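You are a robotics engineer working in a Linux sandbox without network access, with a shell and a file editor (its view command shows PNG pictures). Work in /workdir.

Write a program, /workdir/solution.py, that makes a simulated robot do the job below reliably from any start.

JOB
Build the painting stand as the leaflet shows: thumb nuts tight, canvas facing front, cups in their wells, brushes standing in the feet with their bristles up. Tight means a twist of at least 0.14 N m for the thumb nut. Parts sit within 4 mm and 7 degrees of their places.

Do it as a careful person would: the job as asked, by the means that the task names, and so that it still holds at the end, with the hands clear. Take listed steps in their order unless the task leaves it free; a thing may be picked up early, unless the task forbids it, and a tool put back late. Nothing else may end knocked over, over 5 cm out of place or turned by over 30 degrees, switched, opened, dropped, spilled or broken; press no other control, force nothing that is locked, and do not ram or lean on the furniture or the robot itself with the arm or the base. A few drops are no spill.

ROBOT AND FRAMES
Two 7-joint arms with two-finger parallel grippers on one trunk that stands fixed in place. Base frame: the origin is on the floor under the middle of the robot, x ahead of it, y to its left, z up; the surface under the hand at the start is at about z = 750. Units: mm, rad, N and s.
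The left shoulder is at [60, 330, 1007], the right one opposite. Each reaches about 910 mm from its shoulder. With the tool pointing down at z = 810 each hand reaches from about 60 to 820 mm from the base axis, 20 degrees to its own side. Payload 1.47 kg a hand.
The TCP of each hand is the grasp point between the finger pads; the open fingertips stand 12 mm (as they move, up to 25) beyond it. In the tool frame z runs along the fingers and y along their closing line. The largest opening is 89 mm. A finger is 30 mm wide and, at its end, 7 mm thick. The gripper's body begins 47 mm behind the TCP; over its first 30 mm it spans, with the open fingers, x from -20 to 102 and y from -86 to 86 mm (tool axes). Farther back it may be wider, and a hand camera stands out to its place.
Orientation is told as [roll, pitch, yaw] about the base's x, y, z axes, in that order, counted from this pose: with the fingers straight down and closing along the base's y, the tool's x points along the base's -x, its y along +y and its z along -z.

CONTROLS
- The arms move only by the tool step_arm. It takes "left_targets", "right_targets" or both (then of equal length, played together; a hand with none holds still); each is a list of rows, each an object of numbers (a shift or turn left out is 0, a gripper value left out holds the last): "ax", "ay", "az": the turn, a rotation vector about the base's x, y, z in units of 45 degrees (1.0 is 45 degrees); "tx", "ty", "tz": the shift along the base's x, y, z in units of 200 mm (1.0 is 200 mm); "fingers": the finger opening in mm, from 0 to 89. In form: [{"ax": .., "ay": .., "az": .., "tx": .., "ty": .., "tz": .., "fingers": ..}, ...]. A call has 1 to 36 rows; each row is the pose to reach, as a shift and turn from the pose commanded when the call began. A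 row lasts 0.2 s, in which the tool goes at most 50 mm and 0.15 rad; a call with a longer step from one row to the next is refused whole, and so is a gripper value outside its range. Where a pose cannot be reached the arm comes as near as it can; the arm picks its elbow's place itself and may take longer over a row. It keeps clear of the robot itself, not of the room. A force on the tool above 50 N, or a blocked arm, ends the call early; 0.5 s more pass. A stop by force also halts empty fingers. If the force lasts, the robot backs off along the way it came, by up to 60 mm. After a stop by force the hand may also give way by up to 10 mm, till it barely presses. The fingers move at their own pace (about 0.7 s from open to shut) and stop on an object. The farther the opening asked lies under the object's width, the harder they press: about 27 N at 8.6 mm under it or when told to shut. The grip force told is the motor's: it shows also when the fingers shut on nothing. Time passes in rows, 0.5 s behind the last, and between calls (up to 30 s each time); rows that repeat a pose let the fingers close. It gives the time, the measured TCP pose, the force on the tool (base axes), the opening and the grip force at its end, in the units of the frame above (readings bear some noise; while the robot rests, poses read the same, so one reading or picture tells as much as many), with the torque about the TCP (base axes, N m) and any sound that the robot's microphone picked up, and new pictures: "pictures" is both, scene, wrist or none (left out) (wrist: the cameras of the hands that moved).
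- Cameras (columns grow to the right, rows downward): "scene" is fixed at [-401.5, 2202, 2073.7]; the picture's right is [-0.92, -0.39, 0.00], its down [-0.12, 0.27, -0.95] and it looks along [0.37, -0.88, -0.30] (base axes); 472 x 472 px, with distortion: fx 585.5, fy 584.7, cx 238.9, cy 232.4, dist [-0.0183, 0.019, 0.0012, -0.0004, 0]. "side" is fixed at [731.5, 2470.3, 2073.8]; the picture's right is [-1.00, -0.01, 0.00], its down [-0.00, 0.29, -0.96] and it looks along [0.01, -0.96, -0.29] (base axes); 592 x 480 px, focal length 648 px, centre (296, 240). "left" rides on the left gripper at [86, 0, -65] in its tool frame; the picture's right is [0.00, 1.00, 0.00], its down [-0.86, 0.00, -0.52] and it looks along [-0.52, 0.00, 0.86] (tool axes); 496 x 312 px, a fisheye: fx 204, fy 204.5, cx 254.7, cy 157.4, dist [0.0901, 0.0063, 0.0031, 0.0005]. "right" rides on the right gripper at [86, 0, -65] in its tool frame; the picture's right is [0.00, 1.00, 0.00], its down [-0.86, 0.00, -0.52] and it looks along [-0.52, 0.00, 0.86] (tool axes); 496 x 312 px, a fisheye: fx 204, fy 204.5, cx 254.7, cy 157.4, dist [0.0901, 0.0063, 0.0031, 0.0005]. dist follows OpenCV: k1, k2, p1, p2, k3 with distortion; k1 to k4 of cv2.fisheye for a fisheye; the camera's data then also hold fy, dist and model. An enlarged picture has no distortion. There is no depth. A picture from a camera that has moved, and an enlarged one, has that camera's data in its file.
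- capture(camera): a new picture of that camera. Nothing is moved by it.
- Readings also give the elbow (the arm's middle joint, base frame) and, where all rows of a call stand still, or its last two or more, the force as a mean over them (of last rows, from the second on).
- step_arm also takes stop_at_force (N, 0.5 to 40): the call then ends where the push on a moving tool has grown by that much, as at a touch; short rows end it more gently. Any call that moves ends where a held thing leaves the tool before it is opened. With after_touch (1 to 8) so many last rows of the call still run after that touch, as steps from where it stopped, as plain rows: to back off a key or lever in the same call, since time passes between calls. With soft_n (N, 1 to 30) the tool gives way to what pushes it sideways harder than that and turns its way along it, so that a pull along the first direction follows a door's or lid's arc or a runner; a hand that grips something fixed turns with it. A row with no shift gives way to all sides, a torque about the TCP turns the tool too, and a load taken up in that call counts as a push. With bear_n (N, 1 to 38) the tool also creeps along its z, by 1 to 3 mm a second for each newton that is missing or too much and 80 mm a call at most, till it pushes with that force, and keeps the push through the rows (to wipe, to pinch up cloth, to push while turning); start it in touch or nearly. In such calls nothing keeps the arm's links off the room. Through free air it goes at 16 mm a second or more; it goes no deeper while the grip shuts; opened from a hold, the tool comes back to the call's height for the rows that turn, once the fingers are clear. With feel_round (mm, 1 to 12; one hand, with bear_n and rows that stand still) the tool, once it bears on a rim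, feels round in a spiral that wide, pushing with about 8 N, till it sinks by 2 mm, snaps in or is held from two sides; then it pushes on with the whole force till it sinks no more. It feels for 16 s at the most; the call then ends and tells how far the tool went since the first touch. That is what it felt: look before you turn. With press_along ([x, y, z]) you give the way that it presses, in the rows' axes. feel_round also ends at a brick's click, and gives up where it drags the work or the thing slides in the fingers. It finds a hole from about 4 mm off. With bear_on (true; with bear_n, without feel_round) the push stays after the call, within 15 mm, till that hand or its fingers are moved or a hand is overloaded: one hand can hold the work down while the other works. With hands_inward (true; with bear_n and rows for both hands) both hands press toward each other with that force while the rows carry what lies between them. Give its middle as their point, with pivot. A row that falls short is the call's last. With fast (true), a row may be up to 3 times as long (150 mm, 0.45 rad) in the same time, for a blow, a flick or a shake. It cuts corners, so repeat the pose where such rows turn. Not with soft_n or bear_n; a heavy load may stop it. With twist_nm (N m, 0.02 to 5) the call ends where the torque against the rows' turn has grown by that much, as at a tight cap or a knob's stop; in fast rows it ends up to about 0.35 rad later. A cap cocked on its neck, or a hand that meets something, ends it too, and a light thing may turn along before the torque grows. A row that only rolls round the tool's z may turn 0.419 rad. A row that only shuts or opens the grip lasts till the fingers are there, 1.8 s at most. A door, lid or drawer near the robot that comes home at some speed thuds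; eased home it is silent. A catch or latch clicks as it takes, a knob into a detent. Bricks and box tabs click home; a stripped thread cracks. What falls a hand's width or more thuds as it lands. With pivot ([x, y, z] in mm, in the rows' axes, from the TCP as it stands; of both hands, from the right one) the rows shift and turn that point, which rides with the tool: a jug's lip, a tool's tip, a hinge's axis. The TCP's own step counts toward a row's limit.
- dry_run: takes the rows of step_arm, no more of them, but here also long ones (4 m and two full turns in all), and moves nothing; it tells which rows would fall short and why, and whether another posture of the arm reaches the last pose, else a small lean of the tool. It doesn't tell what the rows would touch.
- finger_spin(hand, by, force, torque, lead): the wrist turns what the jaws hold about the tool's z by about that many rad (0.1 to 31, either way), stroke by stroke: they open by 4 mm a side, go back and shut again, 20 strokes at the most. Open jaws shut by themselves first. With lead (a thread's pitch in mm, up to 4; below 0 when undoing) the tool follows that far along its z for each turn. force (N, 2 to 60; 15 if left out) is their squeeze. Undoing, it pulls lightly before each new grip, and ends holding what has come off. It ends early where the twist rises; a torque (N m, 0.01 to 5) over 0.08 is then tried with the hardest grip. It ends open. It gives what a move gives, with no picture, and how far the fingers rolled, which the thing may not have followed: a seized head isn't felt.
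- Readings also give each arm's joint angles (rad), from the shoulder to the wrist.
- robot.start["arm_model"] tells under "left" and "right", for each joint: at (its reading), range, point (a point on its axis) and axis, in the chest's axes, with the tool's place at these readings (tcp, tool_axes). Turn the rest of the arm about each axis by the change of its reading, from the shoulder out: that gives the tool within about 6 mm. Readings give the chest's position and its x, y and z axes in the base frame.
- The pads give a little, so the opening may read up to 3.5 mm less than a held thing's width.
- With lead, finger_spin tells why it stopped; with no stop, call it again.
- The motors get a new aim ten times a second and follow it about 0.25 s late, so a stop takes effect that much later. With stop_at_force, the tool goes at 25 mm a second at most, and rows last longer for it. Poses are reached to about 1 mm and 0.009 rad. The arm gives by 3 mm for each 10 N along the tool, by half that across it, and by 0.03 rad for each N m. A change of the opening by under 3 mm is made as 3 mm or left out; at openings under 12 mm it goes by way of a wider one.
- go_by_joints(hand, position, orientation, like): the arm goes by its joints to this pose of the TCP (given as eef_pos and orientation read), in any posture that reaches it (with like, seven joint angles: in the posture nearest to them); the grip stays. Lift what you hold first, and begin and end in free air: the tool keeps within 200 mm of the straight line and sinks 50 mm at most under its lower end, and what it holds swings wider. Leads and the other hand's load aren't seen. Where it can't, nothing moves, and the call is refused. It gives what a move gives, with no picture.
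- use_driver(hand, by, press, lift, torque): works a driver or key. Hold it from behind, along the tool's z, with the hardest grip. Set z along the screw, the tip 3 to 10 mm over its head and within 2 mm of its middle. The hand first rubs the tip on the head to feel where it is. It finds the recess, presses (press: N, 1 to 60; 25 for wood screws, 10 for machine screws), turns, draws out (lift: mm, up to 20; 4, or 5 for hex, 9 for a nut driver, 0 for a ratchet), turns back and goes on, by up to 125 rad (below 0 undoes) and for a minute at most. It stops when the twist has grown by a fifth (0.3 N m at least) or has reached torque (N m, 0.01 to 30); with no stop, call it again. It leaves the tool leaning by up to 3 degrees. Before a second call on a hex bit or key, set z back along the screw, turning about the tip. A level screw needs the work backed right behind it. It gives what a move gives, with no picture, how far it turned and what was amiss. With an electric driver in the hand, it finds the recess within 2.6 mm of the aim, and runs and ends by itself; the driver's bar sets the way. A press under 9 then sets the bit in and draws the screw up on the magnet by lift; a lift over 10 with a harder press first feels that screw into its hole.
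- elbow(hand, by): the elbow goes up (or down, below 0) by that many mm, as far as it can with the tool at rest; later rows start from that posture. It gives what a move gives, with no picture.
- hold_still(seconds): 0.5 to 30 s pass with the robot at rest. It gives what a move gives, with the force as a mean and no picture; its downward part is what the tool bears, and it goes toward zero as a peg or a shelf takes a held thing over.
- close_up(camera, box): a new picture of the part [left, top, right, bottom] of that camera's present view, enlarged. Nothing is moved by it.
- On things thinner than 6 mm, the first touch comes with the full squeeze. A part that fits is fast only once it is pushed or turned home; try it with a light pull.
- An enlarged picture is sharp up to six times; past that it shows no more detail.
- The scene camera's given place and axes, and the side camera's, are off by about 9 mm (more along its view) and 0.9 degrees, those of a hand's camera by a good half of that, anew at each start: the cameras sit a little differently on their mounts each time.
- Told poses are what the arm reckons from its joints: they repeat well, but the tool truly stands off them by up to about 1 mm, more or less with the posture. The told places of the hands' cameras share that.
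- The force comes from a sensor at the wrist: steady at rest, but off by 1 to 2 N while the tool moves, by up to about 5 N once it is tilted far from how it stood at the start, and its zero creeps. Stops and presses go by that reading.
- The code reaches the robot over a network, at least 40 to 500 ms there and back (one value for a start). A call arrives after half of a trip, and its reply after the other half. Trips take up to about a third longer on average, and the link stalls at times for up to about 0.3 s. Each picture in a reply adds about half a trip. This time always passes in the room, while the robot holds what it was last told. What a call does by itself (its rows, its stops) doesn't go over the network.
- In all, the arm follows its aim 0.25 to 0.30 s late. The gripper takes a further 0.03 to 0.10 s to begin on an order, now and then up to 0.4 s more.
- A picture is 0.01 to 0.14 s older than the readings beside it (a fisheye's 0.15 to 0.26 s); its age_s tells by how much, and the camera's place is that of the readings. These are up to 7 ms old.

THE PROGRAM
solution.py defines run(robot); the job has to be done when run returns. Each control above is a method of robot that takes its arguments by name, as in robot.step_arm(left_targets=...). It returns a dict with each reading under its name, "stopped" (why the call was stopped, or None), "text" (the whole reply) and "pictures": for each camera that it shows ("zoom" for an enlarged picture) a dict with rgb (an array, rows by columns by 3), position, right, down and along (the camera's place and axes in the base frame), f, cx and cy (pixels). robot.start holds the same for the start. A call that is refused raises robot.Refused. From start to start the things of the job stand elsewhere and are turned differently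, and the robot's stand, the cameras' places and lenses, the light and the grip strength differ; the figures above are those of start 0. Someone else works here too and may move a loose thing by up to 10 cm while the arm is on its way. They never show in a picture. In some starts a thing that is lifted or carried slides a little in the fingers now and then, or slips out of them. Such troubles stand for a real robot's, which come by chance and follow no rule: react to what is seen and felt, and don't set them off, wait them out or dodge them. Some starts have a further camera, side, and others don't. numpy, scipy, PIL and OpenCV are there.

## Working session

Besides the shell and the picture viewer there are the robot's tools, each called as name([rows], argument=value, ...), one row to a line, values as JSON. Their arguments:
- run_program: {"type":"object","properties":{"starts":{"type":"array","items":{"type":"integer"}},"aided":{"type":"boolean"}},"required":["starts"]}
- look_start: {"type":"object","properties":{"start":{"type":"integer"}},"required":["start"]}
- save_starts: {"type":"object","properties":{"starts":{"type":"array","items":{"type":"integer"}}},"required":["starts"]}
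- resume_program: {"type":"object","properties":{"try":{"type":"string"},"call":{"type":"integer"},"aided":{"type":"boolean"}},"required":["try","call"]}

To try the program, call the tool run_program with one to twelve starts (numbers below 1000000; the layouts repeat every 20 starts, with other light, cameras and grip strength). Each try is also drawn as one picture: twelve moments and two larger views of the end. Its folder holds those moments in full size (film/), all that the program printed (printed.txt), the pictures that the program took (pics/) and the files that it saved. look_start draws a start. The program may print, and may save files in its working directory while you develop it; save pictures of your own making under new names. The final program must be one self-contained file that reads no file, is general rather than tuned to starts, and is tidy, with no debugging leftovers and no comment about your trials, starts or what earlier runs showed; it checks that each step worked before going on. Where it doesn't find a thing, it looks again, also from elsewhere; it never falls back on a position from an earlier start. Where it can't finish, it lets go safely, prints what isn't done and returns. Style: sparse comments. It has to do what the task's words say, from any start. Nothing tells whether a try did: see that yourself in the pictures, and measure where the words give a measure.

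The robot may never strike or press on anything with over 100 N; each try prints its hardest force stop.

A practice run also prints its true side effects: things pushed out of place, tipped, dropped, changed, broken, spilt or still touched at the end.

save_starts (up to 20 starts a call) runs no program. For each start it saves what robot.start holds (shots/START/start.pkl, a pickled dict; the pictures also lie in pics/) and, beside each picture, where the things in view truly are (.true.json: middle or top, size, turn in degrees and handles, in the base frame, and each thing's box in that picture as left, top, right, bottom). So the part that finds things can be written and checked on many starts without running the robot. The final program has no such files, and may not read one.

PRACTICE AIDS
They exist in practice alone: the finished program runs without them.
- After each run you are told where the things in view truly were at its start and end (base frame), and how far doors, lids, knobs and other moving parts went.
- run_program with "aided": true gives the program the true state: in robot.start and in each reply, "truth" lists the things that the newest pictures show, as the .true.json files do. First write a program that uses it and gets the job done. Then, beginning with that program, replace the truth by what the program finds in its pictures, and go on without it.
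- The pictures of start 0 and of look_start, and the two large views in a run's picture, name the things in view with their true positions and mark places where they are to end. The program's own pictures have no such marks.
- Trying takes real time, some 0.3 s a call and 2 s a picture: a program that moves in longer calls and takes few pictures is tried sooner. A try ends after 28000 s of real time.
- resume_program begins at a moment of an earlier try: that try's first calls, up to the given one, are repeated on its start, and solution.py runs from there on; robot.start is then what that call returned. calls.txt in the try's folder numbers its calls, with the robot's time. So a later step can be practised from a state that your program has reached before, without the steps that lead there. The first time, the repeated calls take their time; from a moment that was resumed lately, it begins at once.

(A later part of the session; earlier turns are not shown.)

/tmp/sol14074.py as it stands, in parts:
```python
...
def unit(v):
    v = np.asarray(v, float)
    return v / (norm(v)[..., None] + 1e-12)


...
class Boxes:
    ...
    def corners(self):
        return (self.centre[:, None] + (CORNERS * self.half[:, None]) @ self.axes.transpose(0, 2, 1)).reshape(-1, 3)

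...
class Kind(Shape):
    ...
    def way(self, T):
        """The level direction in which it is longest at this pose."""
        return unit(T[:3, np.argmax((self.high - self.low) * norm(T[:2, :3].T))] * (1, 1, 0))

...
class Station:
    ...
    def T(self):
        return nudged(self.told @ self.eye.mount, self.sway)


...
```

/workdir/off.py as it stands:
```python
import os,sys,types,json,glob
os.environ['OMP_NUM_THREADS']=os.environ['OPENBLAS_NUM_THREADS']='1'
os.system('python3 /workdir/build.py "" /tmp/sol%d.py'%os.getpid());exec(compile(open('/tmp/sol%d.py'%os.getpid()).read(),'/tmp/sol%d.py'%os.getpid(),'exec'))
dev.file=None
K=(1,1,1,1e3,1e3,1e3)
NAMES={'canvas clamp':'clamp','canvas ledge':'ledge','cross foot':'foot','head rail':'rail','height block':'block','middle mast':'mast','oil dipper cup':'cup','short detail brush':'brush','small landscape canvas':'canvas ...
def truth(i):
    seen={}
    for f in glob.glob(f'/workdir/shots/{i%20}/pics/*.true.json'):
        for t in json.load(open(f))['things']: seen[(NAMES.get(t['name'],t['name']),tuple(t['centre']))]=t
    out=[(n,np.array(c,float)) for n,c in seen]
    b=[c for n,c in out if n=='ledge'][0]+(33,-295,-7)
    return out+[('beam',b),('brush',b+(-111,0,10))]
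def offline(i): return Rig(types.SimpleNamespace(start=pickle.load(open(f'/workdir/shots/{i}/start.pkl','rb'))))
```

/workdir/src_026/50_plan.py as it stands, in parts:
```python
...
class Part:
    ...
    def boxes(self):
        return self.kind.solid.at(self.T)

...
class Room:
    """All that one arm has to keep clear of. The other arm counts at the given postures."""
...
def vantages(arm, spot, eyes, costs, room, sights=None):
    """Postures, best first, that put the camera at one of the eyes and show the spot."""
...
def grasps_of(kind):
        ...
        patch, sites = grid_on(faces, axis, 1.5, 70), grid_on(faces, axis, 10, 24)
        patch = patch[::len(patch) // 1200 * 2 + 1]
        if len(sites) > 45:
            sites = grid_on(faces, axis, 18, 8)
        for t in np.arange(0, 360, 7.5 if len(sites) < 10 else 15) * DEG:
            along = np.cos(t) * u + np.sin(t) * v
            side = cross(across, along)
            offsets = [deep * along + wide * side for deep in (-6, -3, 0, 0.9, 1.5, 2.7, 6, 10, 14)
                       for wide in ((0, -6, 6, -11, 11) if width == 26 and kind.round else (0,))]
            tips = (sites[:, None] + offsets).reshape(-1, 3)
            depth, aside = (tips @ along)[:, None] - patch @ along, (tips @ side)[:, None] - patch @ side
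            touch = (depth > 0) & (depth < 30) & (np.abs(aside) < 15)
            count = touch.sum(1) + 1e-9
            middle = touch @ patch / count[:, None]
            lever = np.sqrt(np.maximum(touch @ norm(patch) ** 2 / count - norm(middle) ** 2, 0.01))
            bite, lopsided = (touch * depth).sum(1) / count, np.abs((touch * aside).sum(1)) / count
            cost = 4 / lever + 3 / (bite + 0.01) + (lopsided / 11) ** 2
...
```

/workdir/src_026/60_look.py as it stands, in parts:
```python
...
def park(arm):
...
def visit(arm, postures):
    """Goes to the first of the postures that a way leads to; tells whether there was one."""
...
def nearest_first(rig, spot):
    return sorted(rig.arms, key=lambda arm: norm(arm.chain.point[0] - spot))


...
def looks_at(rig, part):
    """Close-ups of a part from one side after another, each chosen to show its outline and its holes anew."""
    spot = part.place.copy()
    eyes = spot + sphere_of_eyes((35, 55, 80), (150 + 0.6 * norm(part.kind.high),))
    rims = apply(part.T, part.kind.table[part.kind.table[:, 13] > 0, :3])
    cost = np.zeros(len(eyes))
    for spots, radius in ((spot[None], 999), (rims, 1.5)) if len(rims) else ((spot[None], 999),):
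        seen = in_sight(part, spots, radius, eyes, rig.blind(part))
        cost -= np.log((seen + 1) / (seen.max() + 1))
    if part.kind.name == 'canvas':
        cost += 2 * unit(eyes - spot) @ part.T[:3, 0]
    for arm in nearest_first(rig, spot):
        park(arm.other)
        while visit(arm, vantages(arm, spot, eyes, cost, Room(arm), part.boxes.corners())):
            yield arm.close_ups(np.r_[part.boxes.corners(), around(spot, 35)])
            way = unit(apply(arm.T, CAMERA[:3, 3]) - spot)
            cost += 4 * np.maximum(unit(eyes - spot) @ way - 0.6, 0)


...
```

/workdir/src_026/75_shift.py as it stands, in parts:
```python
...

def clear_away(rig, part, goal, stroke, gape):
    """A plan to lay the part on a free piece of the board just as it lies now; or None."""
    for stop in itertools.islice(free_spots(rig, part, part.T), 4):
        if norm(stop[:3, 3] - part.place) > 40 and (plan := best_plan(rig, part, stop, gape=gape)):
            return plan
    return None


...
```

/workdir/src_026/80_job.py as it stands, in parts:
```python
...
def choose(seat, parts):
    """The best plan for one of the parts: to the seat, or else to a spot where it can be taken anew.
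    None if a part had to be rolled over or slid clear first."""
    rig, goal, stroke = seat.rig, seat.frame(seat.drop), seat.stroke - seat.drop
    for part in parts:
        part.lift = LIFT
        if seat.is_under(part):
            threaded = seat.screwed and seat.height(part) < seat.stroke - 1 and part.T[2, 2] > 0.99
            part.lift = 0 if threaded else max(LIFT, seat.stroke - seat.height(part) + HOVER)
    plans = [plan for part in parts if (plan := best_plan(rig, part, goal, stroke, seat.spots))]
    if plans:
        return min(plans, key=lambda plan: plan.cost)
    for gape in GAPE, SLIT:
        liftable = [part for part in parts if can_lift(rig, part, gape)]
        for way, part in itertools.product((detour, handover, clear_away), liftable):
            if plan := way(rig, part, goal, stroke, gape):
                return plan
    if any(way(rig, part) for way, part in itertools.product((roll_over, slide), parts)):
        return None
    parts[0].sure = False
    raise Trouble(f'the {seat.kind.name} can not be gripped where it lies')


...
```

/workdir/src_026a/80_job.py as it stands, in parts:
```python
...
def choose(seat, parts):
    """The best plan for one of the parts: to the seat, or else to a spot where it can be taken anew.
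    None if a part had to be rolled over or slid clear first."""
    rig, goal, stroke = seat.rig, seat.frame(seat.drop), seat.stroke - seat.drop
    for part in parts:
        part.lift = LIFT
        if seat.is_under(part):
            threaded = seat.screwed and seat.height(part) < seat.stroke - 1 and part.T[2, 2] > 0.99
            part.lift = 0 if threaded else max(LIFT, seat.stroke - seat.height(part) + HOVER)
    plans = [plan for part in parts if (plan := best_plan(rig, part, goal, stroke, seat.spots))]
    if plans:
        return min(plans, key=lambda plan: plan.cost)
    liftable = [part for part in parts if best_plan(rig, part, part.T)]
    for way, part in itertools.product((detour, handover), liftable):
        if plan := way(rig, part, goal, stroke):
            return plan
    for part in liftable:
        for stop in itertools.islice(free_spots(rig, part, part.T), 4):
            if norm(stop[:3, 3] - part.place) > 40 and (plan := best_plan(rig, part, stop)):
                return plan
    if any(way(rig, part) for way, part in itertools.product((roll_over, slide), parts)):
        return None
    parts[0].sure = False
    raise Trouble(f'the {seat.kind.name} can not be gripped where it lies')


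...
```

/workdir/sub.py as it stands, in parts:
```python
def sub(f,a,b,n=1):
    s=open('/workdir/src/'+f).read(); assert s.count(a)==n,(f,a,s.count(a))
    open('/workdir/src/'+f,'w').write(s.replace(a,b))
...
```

```bash
cd /workdir && cat > e.py <<'EOF'
from sub import *
sub('60_look.py', '''    if part.kind.name == 'canvas':
        cost += 2 * unit(eyes - spot) @ part.T[:3, 0]
    for arm in nearest_first(rig, spot):
        park(arm.other)
        while visit(arm, vantages(arm, spot, eyes, cost, Room(arm), part.boxes.corners())):
''', '''    behind = unit(eyes - spot) @ part.T[:3, 0] * (part.kind.name == 'canvas')
    for arm in nearest_first(rig, spot):
        park(arm.other)
        for shunned in itertools.cycle((2 * behind, 2 * behind, -2 * behind)):
            if not visit(arm, vantages(arm, spot, eyes, cost + shunned, Room(arm), part.boxes.corners())):
                break
''')
sub('75_shift.py', 'def clear_away(rig, part, goal, stroke, gape):', 'def clear_away(rig, part, gape):')
sub('80_job.py', '''        for way, part in itertools.product((detour, handover, clear_away), liftable):
            if plan := way(rig, part, goal, stroke, gape):
                return plan
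''', '''        for way, part in itertools.product((detour, handover), liftable):
            if plan := way(rig, part, goal, stroke, gape):
                return plan
        for part in liftable:
            if plan := clear_away(rig, part, gape):
                return plan
''')
sub('50_plan.py', '''                       for wide in ((0, -6, 6, -11, 11) if width == 26 and kind.round else (0,))]''',
'''                       for wide in ((0, -6, 6, -11, 11) if kind.name == 'nut' and width > 20 else (0,))]''')
EOF
PYTHONPATH=. python3 e.py; python3 build.py final /tmp/final.py; wc /tmp/final.py; awk '{l=length($0); if (l>140) a++; if (l>130) b++; if (l>120) c++} END {print a,b,c}' /tmp/final.py; python3 -m pyflakes /tmp/final.py 2>&1 | head; cat build.py; grep -n "width == 26\|kind.round and" src/*.py; time sh t_all.sh
```

```text
  2939  19025 145948 /tmp/final.py
3 17 53
python3.13: No module named pyflakes
"""python3 build.py [final | extra.py]"""
import sys,glob,re
arg=sys.argv[1] if len(sys.argv)>1 else ''
s=''.join(open(f).read() for f in sorted(glob.glob('/workdir/src/*.py')))
if arg=='final':
    s=''.join(l for l in s.splitlines(True) if not re.match(r'\s*dev\.',l))
else:
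    s+='\n\n'+open('/workdir/dev.py').read()+('\n\n'+open(arg).read() if arg else '')
open(sys.argv[2] if len(sys.argv)>2 else '/workdir/solution.py','w').write(s)
src/35_find.py:65:        upright = kind.round and abs(rest[2]) > 0.9
src/75_shift.py:30:                     for yaw in ((0,) if kind.round and up[2] else (90, 0, 270, 180, 45, 135))]
0 026 29s 19 MISS [] rail 0.95/9.00 up[0.2, -0.0, 1.0] | nut 0.91/0.33 up[-0.1, -0.4, 0.9]
1 026 81s 19 MISS [] block!![-2, -2, -2] 0.90/0.24 up[0.4, 0.0, 0.9] | washer 0.80/9.00 | cup 0.79/0.41 | nut 0.74/0.13 up[-0.0, 0.0, 1.0]
2 026 47s 19 MISS [] post 0.88/0.04 | foot 0.97/0.05 | rail 0.94/9.00 up[-0.3, -0.1, 1.0] | nut 0.74/0.08 up[-0.0, 0.0, 1.0]
3 026 36s 19 MISS [] nut 0.83/0.31 up[0.9, 0.0, 0.5]
4 024 36s 19 MISS [] ledge!![-4, 0, 0] 0.99/0.25 | post!![-3, 1, 0] 0.88/0.08 | rail!![-4, 0, 0] 0.99/9.00 | clamp 0.96/0.30 up[-0.3, -0.0, 0.9]
5 026 28s 19 MISS [] clamp 0.98/0.17 up[0.2, 0.1, 1.0]
6 026 32s 19 MISS [] rail 0.91/9.00 up[0.2, -0.1, 1.0]
7 024 30s 19 MISS [] rail 0.95/9.00 up[-0.2, -0.1, 1.0]
8 025 51s 19 MISS [] rail 0.90/9.00 up[0.1, -0.1, 1.0] | nut 0.79/0.20 up[-0.0, -0.0, 1.0]
9 026 29s 19 MISS [] post 0.91/0.03
10 025 57s 19 MISS [] washer 0.78/9.00
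11 026 29s 19 MISS [] post 0.85/0.05 | rail 0.87/9.00 up[0.2, -0.0, 1.0] | block 0.96/0.32 up[-0.0, -0.4, 0.9]
12 025 30s 19 MISS [] rail 0.98/9.00 up[-0.1, -0.1, 1.0] | block 0.90/0.08 up[-0.0, 0.0, 1.0]
13 026 29s 19 MISS [] foot 0.97/0.00
14 026 30s 19 MISS [] foot 1.00/0.08 up[-0.0, 0.0, 1.0] | foot 0.97/0.00 | rail 0.96/9.00 up[-0.0, 0.0, 1.0]
15 025 28s 19 MISS [] rail 0.89/9.00 up[-0.2, -0.1, 1.0] | block 0.93/0.27 up[0.4, -0.3, 0.9]
16 026 49s 18 MISS ['canvas'] block 0.96/0.33 up[0.4, 0.0, 0.9]
17 025 28s 19 MISS [] clamp 0.99/0.30 up[0.3, -0.0, 0.9]
18 026 36s 19 MISS [] clamp 0.99/0.28 up[-0.2, 0.0, 1.0] | rail 0.95/9.00 up[0.7, -0.0, 0.7]
19 025 32s 19 MISS [] block 0.95/0.32 up[0.0, -0.4, 0.9] | block 0.92/0.23 up[-0.3, 0.2, 0.9] | nut 0.90/0.33 up[0.0, -0.4, 0.9]
real	6m45.588s
user	12m28.224s
sys	0m1.783s
```

```bash
cd /workdir && cat t_rec.py; grep -n "found canvas" runs/026_start16/log.txt | head -3; ls runs/026_start16/*survey*; cat sm.py lg.sh
```

```text
exec(open('/workdir/off.py').read())
import time
dev.verbose=int(os.environ.get('V',0))
def pick(bodies,kinds,rig):
    kinds=list(kinds);out=[]
    for b in bodies:
        if b.shape in kinds and b.score>LIKELY and not overlap(b.shape,b.T,[(p.kind,p.T) for p in rig.parts]+[(o.shape,o.T) for o in out]): kinds.remove(b.shape);out.append(b)
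    return out
for i in map(int,sys.argv[1:]):
    f=[f for f in sorted(glob.glob(f'runs/0[12][0-9]_start*/k0[01]*_survey.pkl')) if int(f.split('start')[1].split('/')[0])%20==i and int(f.split('/k')[1][:4])<110]
    f=min([x for x in f if os.path.dirname(x)==os.path.dirname(f[-1])])
    rig,sights=dev.load(f);t=time.process_time()
    if len(rig.parts)>1: print('not first',f);continue
    rig.beam.T=pose(rig.beam.place,turn(turn_of(rig.beam.T)[2]*Z));rig.furnish()
    found=pick(recognise(STOCK,sights,rig),STOCK,rig)
    tr=truth(i);out=[]
    for b in found:
        n=b.shape.name;ds=[b.T[:3,3]-c for m,c in tr if m==n];d=min(ds,key=norm) if ds else np.zeros(3)
        if norm(d)>3.5 or b.score<.75 or not is_sure(b) or not b.flat or n=='nut' and b.T[2,2]<.9: out.append('%s%s %.2f/%.2f%s'%(n,'' if norm(d)<3.5 else '!!'+str(d.round().astype(int).tolist()),b.score,min(b.lead/b.count,9),'' if b.flat and n!='nut' else ' up'+str(b.T[2,:3].round(1).tolist())))
    print(i,f[5:8],'%.0fs'%(time.process_time()-t),len(found),'MISS',[k.name for k in set(STOCK) if STOCK.count(k)>[b.shape for b in found].count(k)],' | '.join(out),flush=True)
30:[106 180s c108] found canvas [ 737.21 -280.55  811.85] [0. 0. 1.] 0.75 0.54 True False
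149:[501 753s c180] found canvas [ 664.96 -277.83  782.67] [ 1.   -0.01  0.01] 0.79 0.22 False False
166:[578 944s c257] found canvas [ 587.55 -262.88  804.82] [0.75 0.06 0.66] 0.44 0.25 False False
runs/026_start16/k0084_survey.pkl
runs/026_start16/k0086_survey.pkl
runs/026_start16/k0106_survey.pkl
runs/026_start16/k0219_survey.pkl
runs/026_start16/k0501_survey.pkl
runs/026_start16/k0578_survey.pkl
runs/026_start16/k0625_survey.pkl
runs/026_start16/k0627_survey.pkl
runs/026_start16/k0647_survey.pkl
runs/026_start16/k0686_survey.pkl
runs/026_start16/k0688_survey.pkl
runs/026_start16/k0708_survey.pkl
runs/026_start16/k0747_survey.pkl
runs/026_start16/k0749_survey.pkl
runs/026_start16/k0769_survey.pkl
runs/026_start16/k0951_survey.pkl
runs/026_start16/k0988_survey.pkl
runs/026_start16/k1015_survey.pkl
runs/026_start16/k1052_survey.pkl
runs/026_start16/k1122_survey.pkl
runs/026_start16/k1159_survey.pkl
runs/026_start16/k1179_survey.pkl
runs/026_start16/k1216_survey.pkl
runs/026_start16/k1223_survey.pkl
runs/026_start16/k1260_survey.pkl
"""python3 sm.py RUN [from-seat]: compact summary of each start's log"""
import sys,glob,re
for d in sorted(glob.glob(f'runs/{int(sys.argv[1]):03d}_start*'),key=lambda d:int(d.split('start')[1])):
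    if len(sys.argv)>3 and d.split('start')[1] not in sys.argv[3].split(','): continue
    out=[];cur=d[5:]+':';on=len(sys.argv)<3 or sys.argv[2]=='-';last=''
    for l in open(d+'/log.txt'):
        m=re.match(r'\[(\d+) (\d+)s c(\d+)\] (.*)',l)
        if not m: continue
        n,t,c,x=m.groups();w=x.split();last=f'end #{n} {t}s cpu{c}'
        f=lambda s:re.sub(r'\s+',' ',s).replace('[ ','[').replace(' ]',']')
        if w[0]=='=====':
            if on or not out: out.append(cur)
            cur=f' #{n} '+' '.join(w[1:])+':'; on=on or sys.argv[2] in x
        elif w[0]=='plan': cur+=f' {w[2][0].upper()}'+('-DETOUR' if 'DETOUR' in x else '')
        elif w[0]=='take':
            if float(w[-1])<0.8: cur+=' take'+w[-1]
        elif w[0]=='down':
            if w[1]!='None': cur+=' DOWNSTOP'
        elif w[0]=='measure':
            s=re.search(r'\] (\d\.\d\d)',x[x.index(']')+1:]).group(1); cur+=' m' if float(s)>0.72 else ' m'+s[1:]
        elif w[0]=='watched':
            if w[1]!='True': cur+=' unwatched'
        elif w[0]=='descent': cur+=f' d{float(w[3]):.1f}'+('' if w[1]=='True' else '~')
        elif w[0]=='wiggled': cur+=f' w{float(w[1]):.1f}'
        elif w[0]=='after':
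            v=[float(a) for a in re.search(r'\[(.*?)\]',x).group(1).split()];s=max(eval(re.findall(r'\[.*?\]',x)[1]))
            cur+=' ok' if max(map(abs,v[:3]))<1 and max(map(abs,v[3:5]))<30 and s>0.7 else ' after[%.1f %.1f %.1f|%.0f %.0f %.0f]%.2f'%(*v,s)
        elif w[0] in('TROUBLE','STOPPED','REFUSED'): cur+=f' <#{n} '+f(x)[:110].replace('TROUBLE ','')+'>'
        elif w[0] in('inspect','search','set'): cur+=' '+w[0]
        elif w[0]=='spun': cur+=' spun('+f(' '.join(w[1:]))[:int(60)]+')'
    print('\n'.join(out+[cur,'  '+last]))
#!/bin/sh
# lg.sh RUN START FROM TO : compact log between call numbers
awk -v a=$3 -v b=$4 '{n=substr($1,2)+0} n>=a && n<=b' runs/$1_start$2/log.txt | sed -E 's/ +/ /g; s/\[ /[/g; s/ \]/]/g; s/ [0-9]+s c[0-9]+\]/]/' | cut -c1-${5:-200}
```

```bash
cd /workdir && rm -rf src_027 && cp -r src src_027 && python3 build.py && (python3 fake.py 18 2>&1 | tail -5) & cd /workdir && sleep 2 && python3 t_r.py 2>&1 | tail; wait; cat t_r.py
```

```text
right [ -0.23 -84.01   0.  ] [-43.91 209.45   0.  ] [[  0.     1.     0.   277.52]
 [  1.    -0.    -0.   119.35]
 [  0.    -0.    -1.   778.62]
 [  0.     0.     0.     1.  ]] [[  0.95   0.33  -0.   267.01]
 [ -0.33   0.95   0.   423.98]
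 [  0.    -0.     1.   755.41]
 [  0.     0.     0.     1.  ]]
True True
[0 0s c4] plan rail left DETOUR cost 4.75 tip [ 0. 69. -3.] w 24.00 pick z [ 0. -0. -1.] put z [ 0. -0. -1.] x [ 0.33  0.95 -0.  ] up [ 0. -0.  1.] [ 0. -0.  1.]
[0 0s c5] plan rail right direct cost 4.57 tip [ -0. -20.  -0.] w 24.00 pick z [ 0.08  0.24 -0.97] put z [ 0.    0.26 -0.97] x [-0.   -0.97 -0.26] up [ 0. -0.  1.] [ 0. -0.  1.]
18 69s rail push[-45. 209.] R4
exec(open('/workdir/off.py').read())
f=sorted(glob.glob('runs/025_start18/k*_clamp.pkl'))[-1];print(f)
rig,seats=dev.load(f);rig.pushes=[]
part=next(p for p in rig.parts if p.kind.name=='rail');seat=next(s for s in seats if s.title=='rail')
print(part.T,rig.middle,part.flat)
arm,q,spot,stroke,poses=push_plan(rig,part);T=arm.chain.forward(q)[0][0]
print(arm.name,spot-part.place,stroke,raised(T,-LIFT),poses[-1])
part.T=poses[-1]
print(can_lift(rig,part),can_lift(rig,part,SLIT))
dev.plan(best_plan(rig,part,part.T));dev.plan(choose(seat,[part]))
```

```bash
cd /workdir && sed -i '/^ATTEMPTS = 8$/d' dev.py && python3 build.py && tail -22 solution.py | head -8; du -sh runs; df -h . | tail -1
```

```text
                if isinstance(o, Trace): return ('none', '')
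                if type(o).__name__ == 'R': return ('robot', '')
                if isinstance(o, type) and globals().get(o.__name__) is o: return ('class', o.__name__)
        if s.file: P(open('k%04d_%s.pkl' % (s.calls, name), 'wb')).dump(thing)
    def load(s, path, robot=None):
        class U(pickle.Unpickler):
            def persistent_load(u, p): return None if p[0] == 'none' else np.ascontiguousarray(cv2.imdecode(np.frombuffer(p[1], np.uint8), 1)[..., ::-1]) if p[0] == 'jpg' else KIT[p[1]] if p[0] == 'kind' else globals()[p[1]] if p[0] == 'class' else robot
        return U(open(path, 'rb')).load()
24G	runs
/dev/vda        252G   26G   57G  31% /
```

run_program(starts=[58,41,42,43,44,45,46,47,48,49,50,53])

```text
start 58: the program ran to its end; ended at 1680 s after 1111 calls; force stops 0; side effects: none; picture: runs/027_start58/film.png
truly, at the start (base frame, mm): upright post middle [542.0, 309.0, 775.0], turned -92.0 degrees; canvas ledge middle [392.0, 315.0, 769.0], turned -90.0 degrees; canvas clamp middle [442.0, -444.0, 765.0], turned -169.0 degrees; head rail middle [282.0, 223.0, 763.0], turned -90.0 degrees; oil dipper cup middle [520.0, -365.0, 776.0], turned -90.0 degrees; middle mast middle [461.0, 310.0, 773.0], turned 0.0 degrees; cross foot middle [417.0, -230.0, 775.0], turned 0.0 degrees; height block middle [368.0, -351.0, 777.0], turned 99.0 degrees; short detail brush middle [538.0, 20.0, 772.0], turned 180.0 degrees; thick washer middle [320.0, -155.0, 771.0], turned -90.0 degrees; cross foot middle [251.0, -209.0, 763.0], turned -2.0 degrees; upright post middle [502.0, 309.0, 775.0], turned -92.0 degrees; height block middle [295.0, -390.0, 777.0], turned -141.0 degrees; thick washer middle [320.0, -210.0, 771.0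], turned -90.0 degrees; small landscape canvas middle [538.0, -230.0, 812.0], turned -90.0 degrees; oil dipper cup middle [450.0, -365.0, 776.0], turned -90.0 degrees
truly, at the end (base frame, mm): upright post middle [425.0, 86.0, 879.0], turned -92.0 degrees; canvas ledge middle [419.0, 20.0, 831.0], turned -91.0 degrees; canvas clamp middle [412.0, 20.0, 932.0], turned -91.0 degrees; head rail middle [425.0, 19.0, 974.0], turned -90.0 degrees; oil dipper cup middle [420.0, 122.0, 844.0], turned -150.0 degrees; middle mast middle [425.0, 20.0, 888.0], turned -90.0 degrees; cross foot middle [424.0, -80.0, 775.0], turned -90.0 degrees; height block middle [426.0, 86.0, 809.0], turned 89.0 degrees; short detail brush middle [361.0, -80.0, 832.0], turned 76.0 degrees; thick washer middle [425.0, 86.0, 982.0], turned -68.0 degrees; cross foot middle [426.0, 120.0, 775.0], turned -90.0 degrees; upright post middle [424.0, -46.0, 879.0], turned -2.0 degrees; height block middle [424.0, -46.0, 809.0], turned 179.0 degrees; thick washer middle [425.0, -46.0, 982.0], turned -65.0 degrees; small landscape canvas middle [408.0, 21.0, 880.0], turned -91.0 degrees; oil dipper cup middle [417.0, -82.0, 844.0], turned 179.0 degrees
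left foot: the foot is not where it was
left cup: the left arm was stopped on its way: stopped (left hand): the held thing left the tool; the commanded pose is now the measured one
The stand is built.

start 41: the program ran to its end; ended at 1476 s after 1027 calls; force stops 0; side effects: none; picture: runs/027_start41/film.png
truly, at the start (base frame, mm): upright post middle [642.0, 259.0, 775.0], turned -86.0 degrees; canvas ledge middle [492.0, 265.0, 769.0], turned -90.0 degrees; canvas clamp middle [574.0, -280.0, 769.0], turned -90.0 degrees; head rail middle [396.0, 232.0, 768.0], turned -81.0 degrees; oil dipper cup middle [605.0, -404.0, 776.0], turned 49.0 degrees; middle mast middle [561.0, 260.0, 773.0], turned 0.0 degrees; cross foot middle [726.0, -385.0, 763.0], turned -162.0 degrees; height block middle [367.0, -392.0, 770.0], turned 22.0 degrees; short detail brush middle [638.0, -30.0, 772.0], turned 180.0 degrees; thick washer middle [420.0, -205.0, 771.0], turned -90.0 degrees; cross foot middle [460.0, -289.0, 775.0], turned 0.0 degrees; upright post middle [602.0, 259.0, 775.0], turned -86.0 degrees; height block middle [488.0, -402.0, 777.0], turned 21.0 degrees; thick washer middle [420.0, -260.0, 771.0], turned -90.0 degrees; small landscape canvas middle [638.0, -280.0, 812.0], turned -90.0 degrees; oil dipper cup middle [550.0, -399.0, 776.0], turned 130.0 degrees
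truly, at the end (base frame, mm): upright post middle [525.0, -97.0, 879.0], turned -2.0 degrees; canvas ledge middle [519.0, -31.0, 831.0], turned -90.0 degrees; canvas clamp middle [513.0, -31.0, 932.0], turned -90.0 degrees; head rail middle [525.0, -31.0, 974.0], turned -90.0 degrees; oil dipper cup middle [519.0, 72.0, 844.0], turned 63.0 degrees; middle mast middle [525.0, -31.0, 888.0], turned -90.0 degrees; cross foot middle [525.0, -130.0, 775.0], turned -90.0 degrees; height block middle [525.0, -97.0, 809.0], turned -90.0 degrees; short detail brush middle [461.0, -130.0, 832.0], turned 60.0 degrees; thick washer middle [525.0, 36.0, 982.0], turned -54.0 degrees; cross foot middle [525.0, 69.0, 775.0], turned -90.0 degrees; upright post middle [525.0, 36.0, 879.0], turned -92.0 degrees; height block middle [525.0, 36.0, 809.0], turned -1.0 degrees; thick washer middle [525.0, -97.0, 982.0], turned -171.0 degrees; small landscape canvas middle [508.0, -31.0, 880.0], turned -90.0 degrees; oil dipper cup middle [519.0, -132.0, 844.0], turned -4.0 degrees
right foot: the foot is not where it was
The stand is built.

start 42: the program ran to its end; ended at 1593 s after 1071 calls; force stops 0; side effects: none; picture: runs/027_start42/film.png
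truly, at the start (base frame, mm): upright post middle [692.0, 309.0, 775.0], turned -90.0 degrees; canvas ledge middle [542.0, 315.0, 769.0], turned -90.0 degrees; canvas clamp middle [624.0, -230.0, 769.0], turned -90.0 degrees; head rail middle [431.0, 222.0, 765.0], turned 78.0 degrees; oil dipper cup middle [670.0, -365.0, 776.0], turned -90.0 degrees; middle mast middle [611.0, 310.0, 773.0], turned 0.0 degrees; cross foot middle [763.0, -362.0, 763.0], turned 26.0 degrees; height block middle [414.0, -324.0, 765.0], turned 52.0 degrees; short detail brush middle [688.0, 20.0, 772.0], turned 180.0 degrees; thick washer middle [470.0, -155.0, 771.0], turned -90.0 degrees; cross foot middle [519.0, -230.0, 775.0], turned 0.0 degrees; upright post middle [652.0, 309.0, 775.0], turned -90.0 degrees; height block middle [531.0, -383.0, 777.0], turned -75.0 degrees; thick washer middle [470.0, -210.0, 771.0], turned -90.0 degrees; small landscape canvas middle [688.0, -230.0, 812.0], turned -90.0 degrees; oil dipper cup middle [613.0, -345.0, 776.0], turned 79.0 degrees
truly, at the end (base frame, mm): upright post middle [575.0, -46.0, 879.0], turned -2.0 degrees; canvas ledge middle [569.0, 20.0, 831.0], turned -90.0 degrees; canvas clamp middle [562.0, 20.0, 932.0], turned -90.0 degrees; head rail middle [575.0, 20.0, 974.0], turned -89.0 degrees; oil dipper cup middle [570.0, -82.0, 844.0], turned 90.0 degrees; middle mast middle [575.0, 20.0, 888.0], turned -89.0 degrees; cross foot middle [575.0, -80.0, 775.0], turned -90.0 degrees; height block middle [574.0, 86.0, 809.0], turned 0.0 degrees; short detail brush middle [510.0, -81.0, 832.0], turned 60.0 degrees; thick washer middle [575.0, 86.0, 982.0], turned -54.0 degrees; cross foot middle [574.0, 120.0, 775.0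], turned -90.0 degrees; upright post middle [574.0, 86.0, 879.0], turned -91.0 degrees; height block middle [575.0, -46.0, 809.0], turned -90.0 degrees; thick washer middle [575.0, -46.0, 982.0], turned -154.0 degrees; small landscape canvas middle [558.0, 20.0, 880.0], turned -90.0 degrees; oil dipper cup middle [569.0, 122.0, 844.0], turned 37.0 degrees
The stand is built.

start 43: the program ran to its end; ended at 2028 s after 1313 calls; force stops 0; side effects: none; picture: runs/027_start43/film.png
truly, at the start (base frame, mm): upright post middle [642.0, 359.0, 775.0], turned -101.0 degrees; canvas ledge middle [492.0, 365.0, 769.0], turned -90.0 degrees; canvas clamp middle [574.0, -180.0, 769.0], turned -90.0 degrees; head rail middle [355.0, 387.0, 756.0], turned 101.0 degrees; oil dipper cup middle [620.0, -315.0, 776.0], turned -90.0 degrees; middle mast middle [561.0, 360.0, 773.0], turned 0.0 degrees; cross foot middle [517.0, -180.0, 775.0], turned 0.0 degrees; height block middle [417.0, -349.0, 777.0], turned -21.0 degrees; short detail brush middle [638.0, 70.0, 772.0], turned 180.0 degrees; thick washer middle [420.0, -105.0, 771.0], turned -90.0 degrees; cross foot middle [469.0, -180.0, 775.0], turned 0.0 degrees; upright post middle [602.0, 359.0, 775.0], turned -101.0 degrees; height block middle [355.0, -345.0, 765.0], turned -126.0 degrees; thick washer middle [420.0, -160.0, 771.0], turned -90.0 degrees; small landscape canvas middle [638.0, -180.0, 812.0], turned -90.0 degrees; oil dipper cup middle [550.0, -315.0, 776.0], turned -90.0 degrees
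truly, at the end (base frame, mm): upright post middle [524.0, 4.0, 879.0], turned -1.0 degrees; canvas ledge middle [519.0, 70.0, 831.0], turned -91.0 degrees; canvas clamp middle [512.0, 70.0, 932.0], turned -91.0 degrees; head rail middle [525.0, 70.0, 974.0], turned 90.0 degrees; oil dipper cup middle [518.0, -32.0, 844.0], turned 105.0 degrees; middle mast middle [525.0, 70.0, 888.0], turned -91.0 degrees; cross foot middle [525.0, 170.0, 775.0], turned -90.0 degrees; height block middle [525.0, 136.0, 809.0], turned -1.0 degrees; short detail brush middle [460.0, -30.0, 832.0], turned 60.0 degrees; thick washer middle [525.0, 136.0, 982.0], turned -60.0 degrees; cross foot middle [524.0, -30.0, 775.0], turned -90.0 degrees; upright post middle [525.0, 136.0, 879.0], turned -91.0 degrees; height block middle [524.0, 4.0, 809.0], turned 179.0 degrees; thick washer middle [524.0, 4.0, 982.0], turned -74.0 degrees; small landscape canvas middle [508.0, 70.0, 880.0], turned -91.0 degrees; oil dipper cup middle [519.0, 172.0, 844.0], turned -114.0 degrees
ledge: the ledge is not between the fingers
ledge: the ledge is not between the fingers
mast: the mast does not go in
right nut: there is no room to grip the nut there
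The stand is built.

start 44: the program ran to its end; ended at 1929 s after 1050 calls; force stops 0; side effects: none; picture: runs/027_start44/film.png
truly, at the start (base frame, mm): upright post middle [592.0, 209.0, 775.0], turned -78.0 degrees; canvas ledge middle [442.0, 215.0, 769.0], turned -90.0 degrees; canvas clamp middle [530.0, -532.0, 765.0], turned 177.0 degrees; head rail middle [350.0, 232.0, 768.0], turned 106.0 degrees; oil dipper cup middle [570.0, -465.0, 776.0], turned -90.0 degrees; middle mast middle [511.0, 210.0, 773.0], turned 0.0 degrees; cross foot middle [467.0, -330.0, 775.0], turned 0.0 degrees; height block middle [395.0, -499.0, 777.0], turned -125.0 degrees; short detail brush middle [588.0, -80.0, 772.0], turned 180.0 degrees; thick washer middle [370.0, -255.0, 771.0], turned -90.0 degrees; cross foot middle [419.0, -330.0, 775.0], turned 0.0 degrees; upright post middle [552.0, 209.0, 775.0], turned -78.0 degrees; height block middle [345.0, -444.0, 777.0], turned -179.0 degrees; thick washer middle [370.0, -310.0, 771.0], turned -90.0 degrees; small landscape canvas middle [588.0, -330.0, 812.0], turned -90.0 degrees; oil dipper cup middle [500.0, -465.0, 776.0], turned -90.0 degrees
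truly, at the end (base frame, mm): upright post middle [474.0, -146.0, 879.0], turned -3.0 degrees; canvas ledge middle [469.0, -80.0, 831.0], turned -90.0 degrees; canvas clamp middle [462.0, -80.0, 932.0], turned -90.0 degrees; head rail middle [476.0, -80.0, 974.0], turned 90.0 degrees; oil dipper cup middle [469.0, -183.0, 844.0], turned 148.0 degrees; middle mast middle [475.0, -81.0, 888.0], turned -90.0 degrees; cross foot middle [476.0, 19.0, 775.0], turned -90.0 degrees; height block middle [475.0, -14.0, 809.0], turned 89.0 degrees; short detail brush middle [411.0, -179.0, 832.0], turned 75.0 degrees; thick washer middle [475.0, -15.0, 982.0], turned -99.0 degrees; cross foot middle [475.0, -180.0, 775.0], turned -90.0 degrees; upright post middle [475.0, -15.0, 879.0], turned -93.0 degrees; height block middle [475.0, -146.0, 809.0], turned 180.0 degrees; thick washer middle [475.0, -147.0, 982.0], turned -67.0 degrees; small landscape canvas middle [458.0, -80.0, 880.0], turned -90.0 degrees; oil dipper cup middle [470.0, 21.0, 844.0], turned -26.0 degrees
canvas: the canvas is not between the fingers
right cup: the left arm finds no free way
The stand is built.

start 45: the program ran to its end; ended at 1647 s after 1070 calls; force stops 0; side effects: none; picture: runs/027_start45/film.png
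truly, at the start (base frame, mm): upright post middle [642.0, 209.0, 775.0], turned -107.0 degrees; canvas ledge middle [492.0, 215.0, 769.0], turned -90.0 degrees; canvas clamp middle [674.0, -530.0, 767.0], turned -15.0 degrees; head rail middle [357.0, 45.0, 756.0], turned -83.0 degrees; oil dipper cup middle [636.0, -452.0, 776.0], turned 88.0 degrees; middle mast middle [561.0, 210.0, 773.0], turned 0.0 degrees; cross foot middle [735.0, -371.0, 763.0], turned 119.0 degrees; height block middle [494.0, -505.0, 777.0], turned -149.0 degrees; short detail brush middle [638.0, -80.0, 772.0], turned 180.0 degrees; thick washer middle [420.0, -255.0, 771.0], turned -90.0 degrees; cross foot middle [360.0, -193.0, 763.0], turned 9.0 degrees; upright post middle [602.0, 209.0, 775.0], turned -107.0 degrees; height block middle [590.0, -386.0, 777.0], turned 174.0 degrees; thick washer middle [420.0, -310.0, 771.0], turned -90.0 degrees; small landscape canvas middle [638.0, -330.0, 812.0], turned -90.0 degrees; oil dipper cup middle [550.0, -465.0, 776.0], turned -90.0 degrees
truly, at the end (base frame, mm): upright post middle [525.0, -146.0, 879.0], turned -2.0 degrees; canvas ledge middle [520.0, -80.0, 831.0], turned -90.0 degrees; canvas clamp middle [513.0, -80.0, 932.0], turned -90.0 degrees; head rail middle [526.0, -81.0, 974.0], turned 91.0 degrees; oil dipper cup middle [519.0, -182.0, 844.0], turned -76.0 degrees; middle mast middle [525.0, -80.0, 888.0], turned -89.0 degrees; cross foot middle [526.0, -180.0, 775.0], turned -90.0 degrees; height block middle [525.0, -14.0, 809.0], turned 90.0 degrees; short detail brush middle [462.0, -180.0, 832.0], turned 60.0 degrees; thick washer middle [526.0, -15.0, 982.0], turned -51.0 degrees; cross foot middle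 [525.0, 19.0, 775.0], turned -90.0 degrees; upright post middle [525.0, -15.0, 879.0], turned -91.0 degrees; height block middle [525.0, -146.0, 809.0], turned -90.0 degrees; thick washer middle [526.0, -147.0, 982.0], turned -154.0 degrees; small landscape canvas middle [508.0, -80.0, 880.0], turned -90.0 degrees; oil dipper cup middle [519.0, 22.0, 844.0], turned -41.0 degrees
clamp: the clamp is not where it was
The stand is built.

start 46: the program ran to its end; ended at 1580 s after 1125 calls; force stops 0; side effects: none; picture: runs/027_start46/film.png
truly, at the start (base frame, mm): upright post middle [542.0, 309.0, 775.0], turned -86.0 degrees; canvas ledge middle [392.0, 315.0, 769.0], turned -90.0 degrees; canvas clamp middle [474.0, -230.0, 769.0], turned -90.0 degrees; head rail middle [283.0, 342.0, 766.0], turned 112.0 degrees; oil dipper cup middle [520.0, -365.0, 776.0], turned -90.0 degrees; middle mast middle [461.0, 310.0, 773.0], turned 0.0 degrees; cross foot middle [417.0, -230.0, 775.0], turned 0.0 degrees; height block middle [264.0, -271.0, 765.0], turned 49.0 degrees; short detail brush middle [538.0, 20.0, 772.0], turned 180.0 degrees; thick washer middle [320.0, -155.0, 771.0], turned -90.0 degrees; cross foot middle [369.0, -230.0, 775.0], turned 0.0 degrees; upright post middle [502.0, 309.0, 775.0], turned -86.0 degrees; height block middle [297.0, -405.0, 777.0], turned 74.0 degrees; thick washer middle [320.0, -210.0, 771.0], turned -90.0 degrees; small landscape canvas middle [538.0, -230.0, 812.0], turned -90.0 degrees; oil dipper cup middle [450.0, -365.0, 776.0], turned -90.0 degrees
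truly, at the end (base frame, mm): upright post middle [425.0, -46.0, 879.0], turned 88.0 degrees; canvas ledge middle [419.0, 20.0, 831.0], turned -90.0 degrees; canvas clamp middle [412.0, 20.0, 932.0], turned -90.0 degrees; head rail middle [426.0, 20.0, 974.0], turned 90.0 degrees; oil dipper cup middle [418.0, -81.0, 844.0], turned 137.0 degrees; middle mast middle [425.0, 20.0, 888.0], turned -90.0 degrees; cross foot middle [425.0, 120.0, 775.0], turned -90.0 degrees; height block middle [424.0, -46.0, 809.0], turned 0.0 degrees; short detail brush middle [363.0, -77.0, 832.0], turned 76.0 degrees; thick washer middle [425.0, 86.0, 982.0], turned -128.0 degrees; cross foot middle [425.0, -80.0, 775.0], turned -90.0 degrees; upright post middle [425.0, 86.0, 879.0], turned -92.0 degrees; height block middle [425.0, 86.0, 809.0], turned -90.0 degrees; thick washer middle [425.0, -46.0, 982.0], turned -14.0 degrees; small landscape canvas middle [408.0, 21.0, 880.0], turned -90.0 degrees; oil dipper cup middle [419.0, 123.0, 844.0], turned -118.0 degrees
left post: the left arm was stopped on its way: stopped (left hand): the held thing left the tool; the commanded pose is now the measured one
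right nut: the left arm was stopped on its way: stopped (left hand): the held thing left the tool; the commanded pose is now the measured one
right cup: the cup is not where it was
The stand is built.

start 47: the program ran to its end; ended at 1704 s after 1089 calls; force stops 0; side effects: none; picture: runs/027_start47/film.png
truly, at the start (base frame, mm): upright post middle [592.0, 259.0, 775.0], turned -93.0 degrees; canvas ledge middle [442.0, 265.0, 769.0], turned -90.0 degrees; canvas clamp middle [524.0, -280.0, 769.0], turned -90.0 degrees; head rail middle [315.0, 195.0, 763.0], turned -108.0 degrees; oil dipper cup middle [570.0, -415.0, 776.0], turned -90.0 degrees; middle mast middle [511.0, 260.0, 773.0], turned 0.0 degrees; cross foot middle [467.0, -280.0, 775.0], turned 0.0 degrees; height block middle [432.0, -439.0, 777.0], turned 36.0 degrees; short detail brush middle [588.0, -30.0, 772.0], turned 180.0 degrees; thick washer middle [370.0, -205.0, 771.0], turned -90.0 degrees; cross foot middle [305.0, -257.0, 763.0], turned -171.0 degrees; upright post middle [552.0, 259.0, 775.0], turned -93.0 degrees; height block middle [307.0, -430.0, 765.0], turned -60.0 degrees; thick washer middle [370.0, -260.0, 771.0], turned -90.0 degrees; small landscape canvas middle [588.0, -280.0, 812.0], turned -90.0 degrees; oil dipper cup middle [500.0, -415.0, 776.0], turned -90.0 degrees
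truly, at the end (base frame, mm): upright post middle [474.0, -96.0, 879.0], turned -2.0 degrees; canvas ledge middle [470.0, -30.0, 831.0], turned -91.0 degrees; canvas clamp middle [463.0, -30.0, 932.0], turned -91.0 degrees; head rail middle [475.0, -30.0, 974.0], turned -90.0 degrees; oil dipper cup middle [468.0, -132.0, 844.0], turned 119.0 degrees; middle mast middle [475.0, -30.0, 888.0], turned -91.0 degrees; cross foot middle [474.0, -130.0, 775.0], turned -91.0 degrees; height block middle [475.0, -96.0, 809.0], turned -1.0 degrees; short detail brush middle [410.0, -130.0, 832.0], turned 60.0 degrees; thick washer middle [476.0, 35.0, 982.0], turned -59.0 degrees; cross foot middle [476.0, 70.0, 775.0], turned -90.0 degrees; upright post middle [476.0, 36.0, 879.0], turned -92.0 degrees; height block middle [476.0, 36.0, 809.0], turned -92.0 degrees; thick washer middle [475.0, -96.0, 982.0], turned -60.0 degrees; small landscape canvas middle [458.0, -30.0, 880.0], turned -91.0 degrees; oil dipper cup middle [470.0, 72.0, 844.0], turned -32.0 degrees
right foot: the foot is not where it was
mast: the mast can not be lined up with its place
The stand is built.

start 48: the program ran to its end; ended at 1574 s after 1024 calls; force stops 0; side effects: none; picture: runs/027_start48/film.png
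truly, at the start (base frame, mm): upright post middle [642.0, 209.0, 775.0], turned -86.0 degrees; canvas ledge middle [492.0, 215.0, 769.0], turned -90.0 degrees; canvas clamp middle [574.0, -330.0, 769.0], turned -90.0 degrees; head rail middle [374.0, 190.0, 766.0], turned 129.0 degrees; oil dipper cup middle [605.0, -450.0, 776.0], turned -179.0 degrees; middle mast middle [561.0, 210.0, 773.0], turned 0.0 degrees; cross foot middle [572.0, -563.0, 763.0], turned -99.0 degrees; height block middle [485.0, -470.0, 777.0], turned -90.0 degrees; short detail brush middle [638.0, -80.0, 772.0], turned 180.0 degrees; thick washer middle [420.0, -255.0, 771.0], turned -90.0 degrees; cross foot middle [469.0, -330.0, 775.0], turned 0.0 degrees; upright post middle [602.0, 209.0, 775.0], turned -86.0 degrees; height block middle [369.0, -482.0, 765.0], turned 80.0 degrees; thick washer middle [420.0, -310.0, 771.0], turned -90.0 degrees; small landscape canvas middle [638.0, -330.0, 812.0], turned -90.0 degrees; oil dipper cup middle [550.0, -465.0, 776.0], turned -90.0 degrees
truly, at the end (base frame, mm): upright post middle [525.0, -147.0, 879.0], turned -2.0 degrees; canvas ledge middle [520.0, -81.0, 831.0], turned -90.0 degrees; canvas clamp middle [513.0, -80.0, 932.0], turned -90.0 degrees; head rail middle [525.0, -80.0, 974.0], turned 90.0 degrees; oil dipper cup middle [519.0, -182.0, 844.0], turned 19.0 degrees; middle mast middle [525.0, -81.0, 888.0], turned -90.0 degrees; cross foot middle [525.0, 19.0, 775.0], turned -89.0 degrees; height block middle [525.0, -14.0, 809.0], turned 180.0 degrees; short detail brush middle [460.0, -182.0, 832.0], turned 61.0 degrees; thick washer middle [525.0, -14.0, 982.0], turned -91.0 degrees; cross foot middle [526.0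, -181.0, 775.0], turned -90.0 degrees; upright post middle [525.0, -14.0, 879.0], turned -91.0 degrees; height block middle [525.0, -147.0, 809.0], turned 0.0 degrees; thick washer middle [525.0, -147.0, 982.0], turned -7.0 degrees; small landscape canvas middle [508.0, -81.0, 880.0], turned -90.0 degrees; oil dipper cup middle [519.0, 22.0, 844.0], turned -41.0 degrees
The stand is built.

start 49: the program ran to its end; ended at 1574 s after 1094 calls; force stops 0; side effects: none; picture: runs/027_start49/film.png
truly, at the start (base frame, mm): upright post middle [742.0, 409.0, 775.0], turned -85.0 degrees; canvas ledge middle [592.0, 415.0, 769.0], turned -90.0 degrees; canvas clamp middle [674.0, -130.0, 769.0], turned -90.0 degrees; head rail middle [520.0, 385.0, 768.0], turned -90.0 degrees; oil dipper cup middle [720.0, -265.0, 776.0], turned -90.0 degrees; middle mast middle [661.0, 410.0, 773.0], turned 0.0 degrees; cross foot middle [617.0, -130.0, 775.0], turned 0.0 degrees; height block middle [577.0, -273.0, 777.0], turned 12.0 degrees; short detail brush middle [738.0, 120.0, 772.0], turned 180.0 degrees; thick washer middle [520.0, -55.0, 771.0], turned -90.0 degrees; cross foot middle [569.0, -130.0, 775.0], turned 0.0 degrees; upright post middle [702.0, 409.0, 775.0], turned -85.0 degrees; height block middle [499.0, -286.0, 777.0], turned -127.0 degrees; thick washer middle [520.0, -110.0, 771.0], turned -90.0 degrees; small landscape canvas middle [738.0, -130.0, 812.0], turned -90.0 degrees; oil dipper cup middle [650.0, -265.0, 776.0], turned -90.0 degrees
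truly, at the end (base frame, mm): upright post middle [625.0, 54.0, 879.0], turned -2.0 degrees; canvas ledge middle [619.0, 120.0, 831.0], turned -90.0 degrees; canvas clamp middle [612.0, 120.0, 932.0], turned -90.0 degrees; head rail middle [626.0, 119.0, 974.0], turned 90.0 degrees; oil dipper cup middle [619.0, 18.0, 844.0], turned 52.0 degrees; middle mast middle [625.0, 120.0, 888.0], turned -90.0 degrees; cross foot middle [625.0, 219.0, 775.0], turned -90.0 degrees; height block middle [625.0, 54.0, 809.0], turned -180.0 degrees; short detail brush middle [562.0, 20.0, 832.0], turned 76.0 degrees; thick washer middle [625.0, 185.0, 982.0], turned -69.0 degrees; cross foot middle [625.0, 20.0, 775.0], turned -90.0 degrees; upright post middle [625.0, 186.0, 879.0], turned -92.0 degrees; height block middle [625.0, 186.0, 809.0], turned 179.0 degrees; thick washer middle [625.0, 54.0, 982.0], turned -67.0 degrees; small landscape canvas middle [608.0, 120.0, 880.0], turned -90.0 degrees; oil dipper cup middle [619.0, 221.0, 844.0], turned -124.0 degrees
left foot: the left arm was stopped on its way: stopped (left hand): the held thing left the tool; the commanded pose is now the measured one
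The stand is built.

start 50: the program ran to its end; ended at 1823 s after 1059 calls; force stops 0; side effects: none; picture: runs/027_start50/film.png
truly, at the start (base frame, mm): upright post middle [642.0, 209.0, 775.0], turned -95.0 degrees; canvas ledge middle [492.0, 215.0, 769.0], turned -90.0 degrees; canvas clamp middle [574.0, -330.0, 769.0], turned -90.0 degrees; head rail middle [351.0, 203.0, 756.0], turned -75.0 degrees; oil dipper cup middle [620.0, -465.0, 776.0], turned -90.0 degrees; middle mast middle [561.0, 210.0, 773.0], turned 0.0 degrees; cross foot middle [517.0, -330.0, 775.0], turned 0.0 degrees; height block middle [474.0, -462.0, 777.0], turned -17.0 degrees; short detail brush middle [638.0, -80.0, 772.0], turned 180.0 degrees; thick washer middle [420.0, -255.0, 771.0], turned -90.0 degrees; cross foot middle [469.0, -330.0, 775.0], turned 0.0 degrees; upright post middle [602.0, 209.0, 775.0], turned -95.0 degrees; height block middle [361.0, -420.0, 765.0], turned 75.0 degrees; thick washer middle [420.0, -310.0, 771.0], turned -90.0 degrees; small landscape canvas middle [638.0, -330.0, 812.0], turned -90.0 degrees; oil dipper cup middle [550.0, -465.0, 776.0], turned -90.0 degrees
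truly, at the end (base frame, mm): upright post middle [525.0, -146.0, 879.0], turned -2.0 degrees; canvas ledge middle [520.0, -80.0, 831.0], turned -90.0 degrees; canvas clamp middle [513.0, -80.0, 932.0], turned -90.0 degrees; head rail middle [526.0, -81.0, 974.0], turned -90.0 degrees; oil dipper cup middle [519.0, -182.0, 844.0], turned 103.0 degrees; middle mast middle [525.0, -80.0, 888.0], turned -89.0 degrees; cross foot middle [525.0, 20.0, 775.0], turned -90.0 degrees; height block middle [525.0, -14.0, 809.0], turned 91.0 degrees; short detail brush middle [461.0, -180.0, 832.0], turned 61.0 degrees; thick washer middle [525.0, -14.0, 982.0], turned -113.0 degrees; cross foot middle [526.0, -180.0, 775.0], turned -90.0 degrees; upright post middle [525.0, -14.0, 879.0], turned -92.0 degrees; height block middle [525.0, -146.0, 809.0], turned 0.0 degrees; thick washer middle [526.0, -146.0, 982.0], turned -26.0 degrees; small landscape canvas middle [509.0, -81.0, 880.0], turned -90.0 degrees; oil dipper cup middle [519.0, 22.0, 844.0], turned -50.0 degrees
The stand is built.

start 53: the program ran to its end; ended at 1748 s after 1095 calls; force stops 0; side effects: none; picture: runs/027_start53/film.png
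truly, at the start (base frame, mm): upright post middle [642.0, 309.0, 775.0], turned -88.0 degrees; canvas ledge middle [492.0, 315.0, 769.0], turned -90.0 degrees; canvas clamp middle [574.0, -230.0, 769.0], turned -90.0 degrees; head rail middle [399.0, 312.0, 768.0], turned -104.0 degrees; oil dipper cup middle [620.0, -365.0, 776.0], turned -90.0 degrees; middle mast middle [561.0, 310.0, 773.0], turned 0.0 degrees; cross foot middle [614.0, -472.0, 759.0], turned 84.0 degrees; height block middle [370.0, -289.0, 765.0], turned 14.0 degrees; short detail brush middle [638.0, 20.0, 772.0], turned 180.0 degrees; thick washer middle [420.0, -155.0, 771.0], turned -90.0 degrees; cross foot middle [469.0, -230.0, 775.0], turned 0.0 degrees; upright post middle [602.0, 309.0, 775.0], turned -88.0 degrees; height block middle [453.0, -377.0, 777.0], turned -38.0 degrees; thick washer middle [420.0, -210.0, 771.0], turned -90.0 degrees; small landscape canvas middle [638.0, -230.0, 812.0], turned -90.0 degrees; oil dipper cup middle [550.0, -365.0, 776.0], turned -90.0 degrees
truly, at the end (base frame, mm): upright post middle [524.0, -46.0, 879.0], turned -1.0 degrees; canvas ledge middle [519.0, 20.0, 831.0], turned -90.0 degrees; canvas clamp middle [512.0, 20.0, 932.0], turned -90.0 degrees; head rail middle [525.0, 19.0, 974.0], turned -90.0 degrees; oil dipper cup middle [518.0, -82.0, 844.0], turned 111.0 degrees; middle mast middle [525.0, 20.0, 888.0], turned -90.0 degrees; cross foot middle [524.0, -80.0, 775.0], turned -90.0 degrees; height block middle [524.0, -46.0, 809.0], turned -90.0 degrees; short detail brush middle [460.0, -80.0, 832.0], turned 60.0 degrees; thick washer middle [525.0, 85.0, 982.0], turned -129.0 degrees; cross foot middle [525.0,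 120.0, 775.0], turned -90.0 degrees; upright post middle [525.0, 86.0, 879.0], turned -91.0 degrees; height block middle [525.0, 86.0, 809.0], turned -91.0 degrees; thick washer middle [524.0, -46.0, 982.0], turned -108.0 degrees; small landscape canvas middle [508.0, 20.0, 880.0], turned -90.0 degrees; oil dipper cup middle [519.0, 122.0, 844.0], turned -121.0 degrees
left block: the block is not where it was
The stand is built.
```

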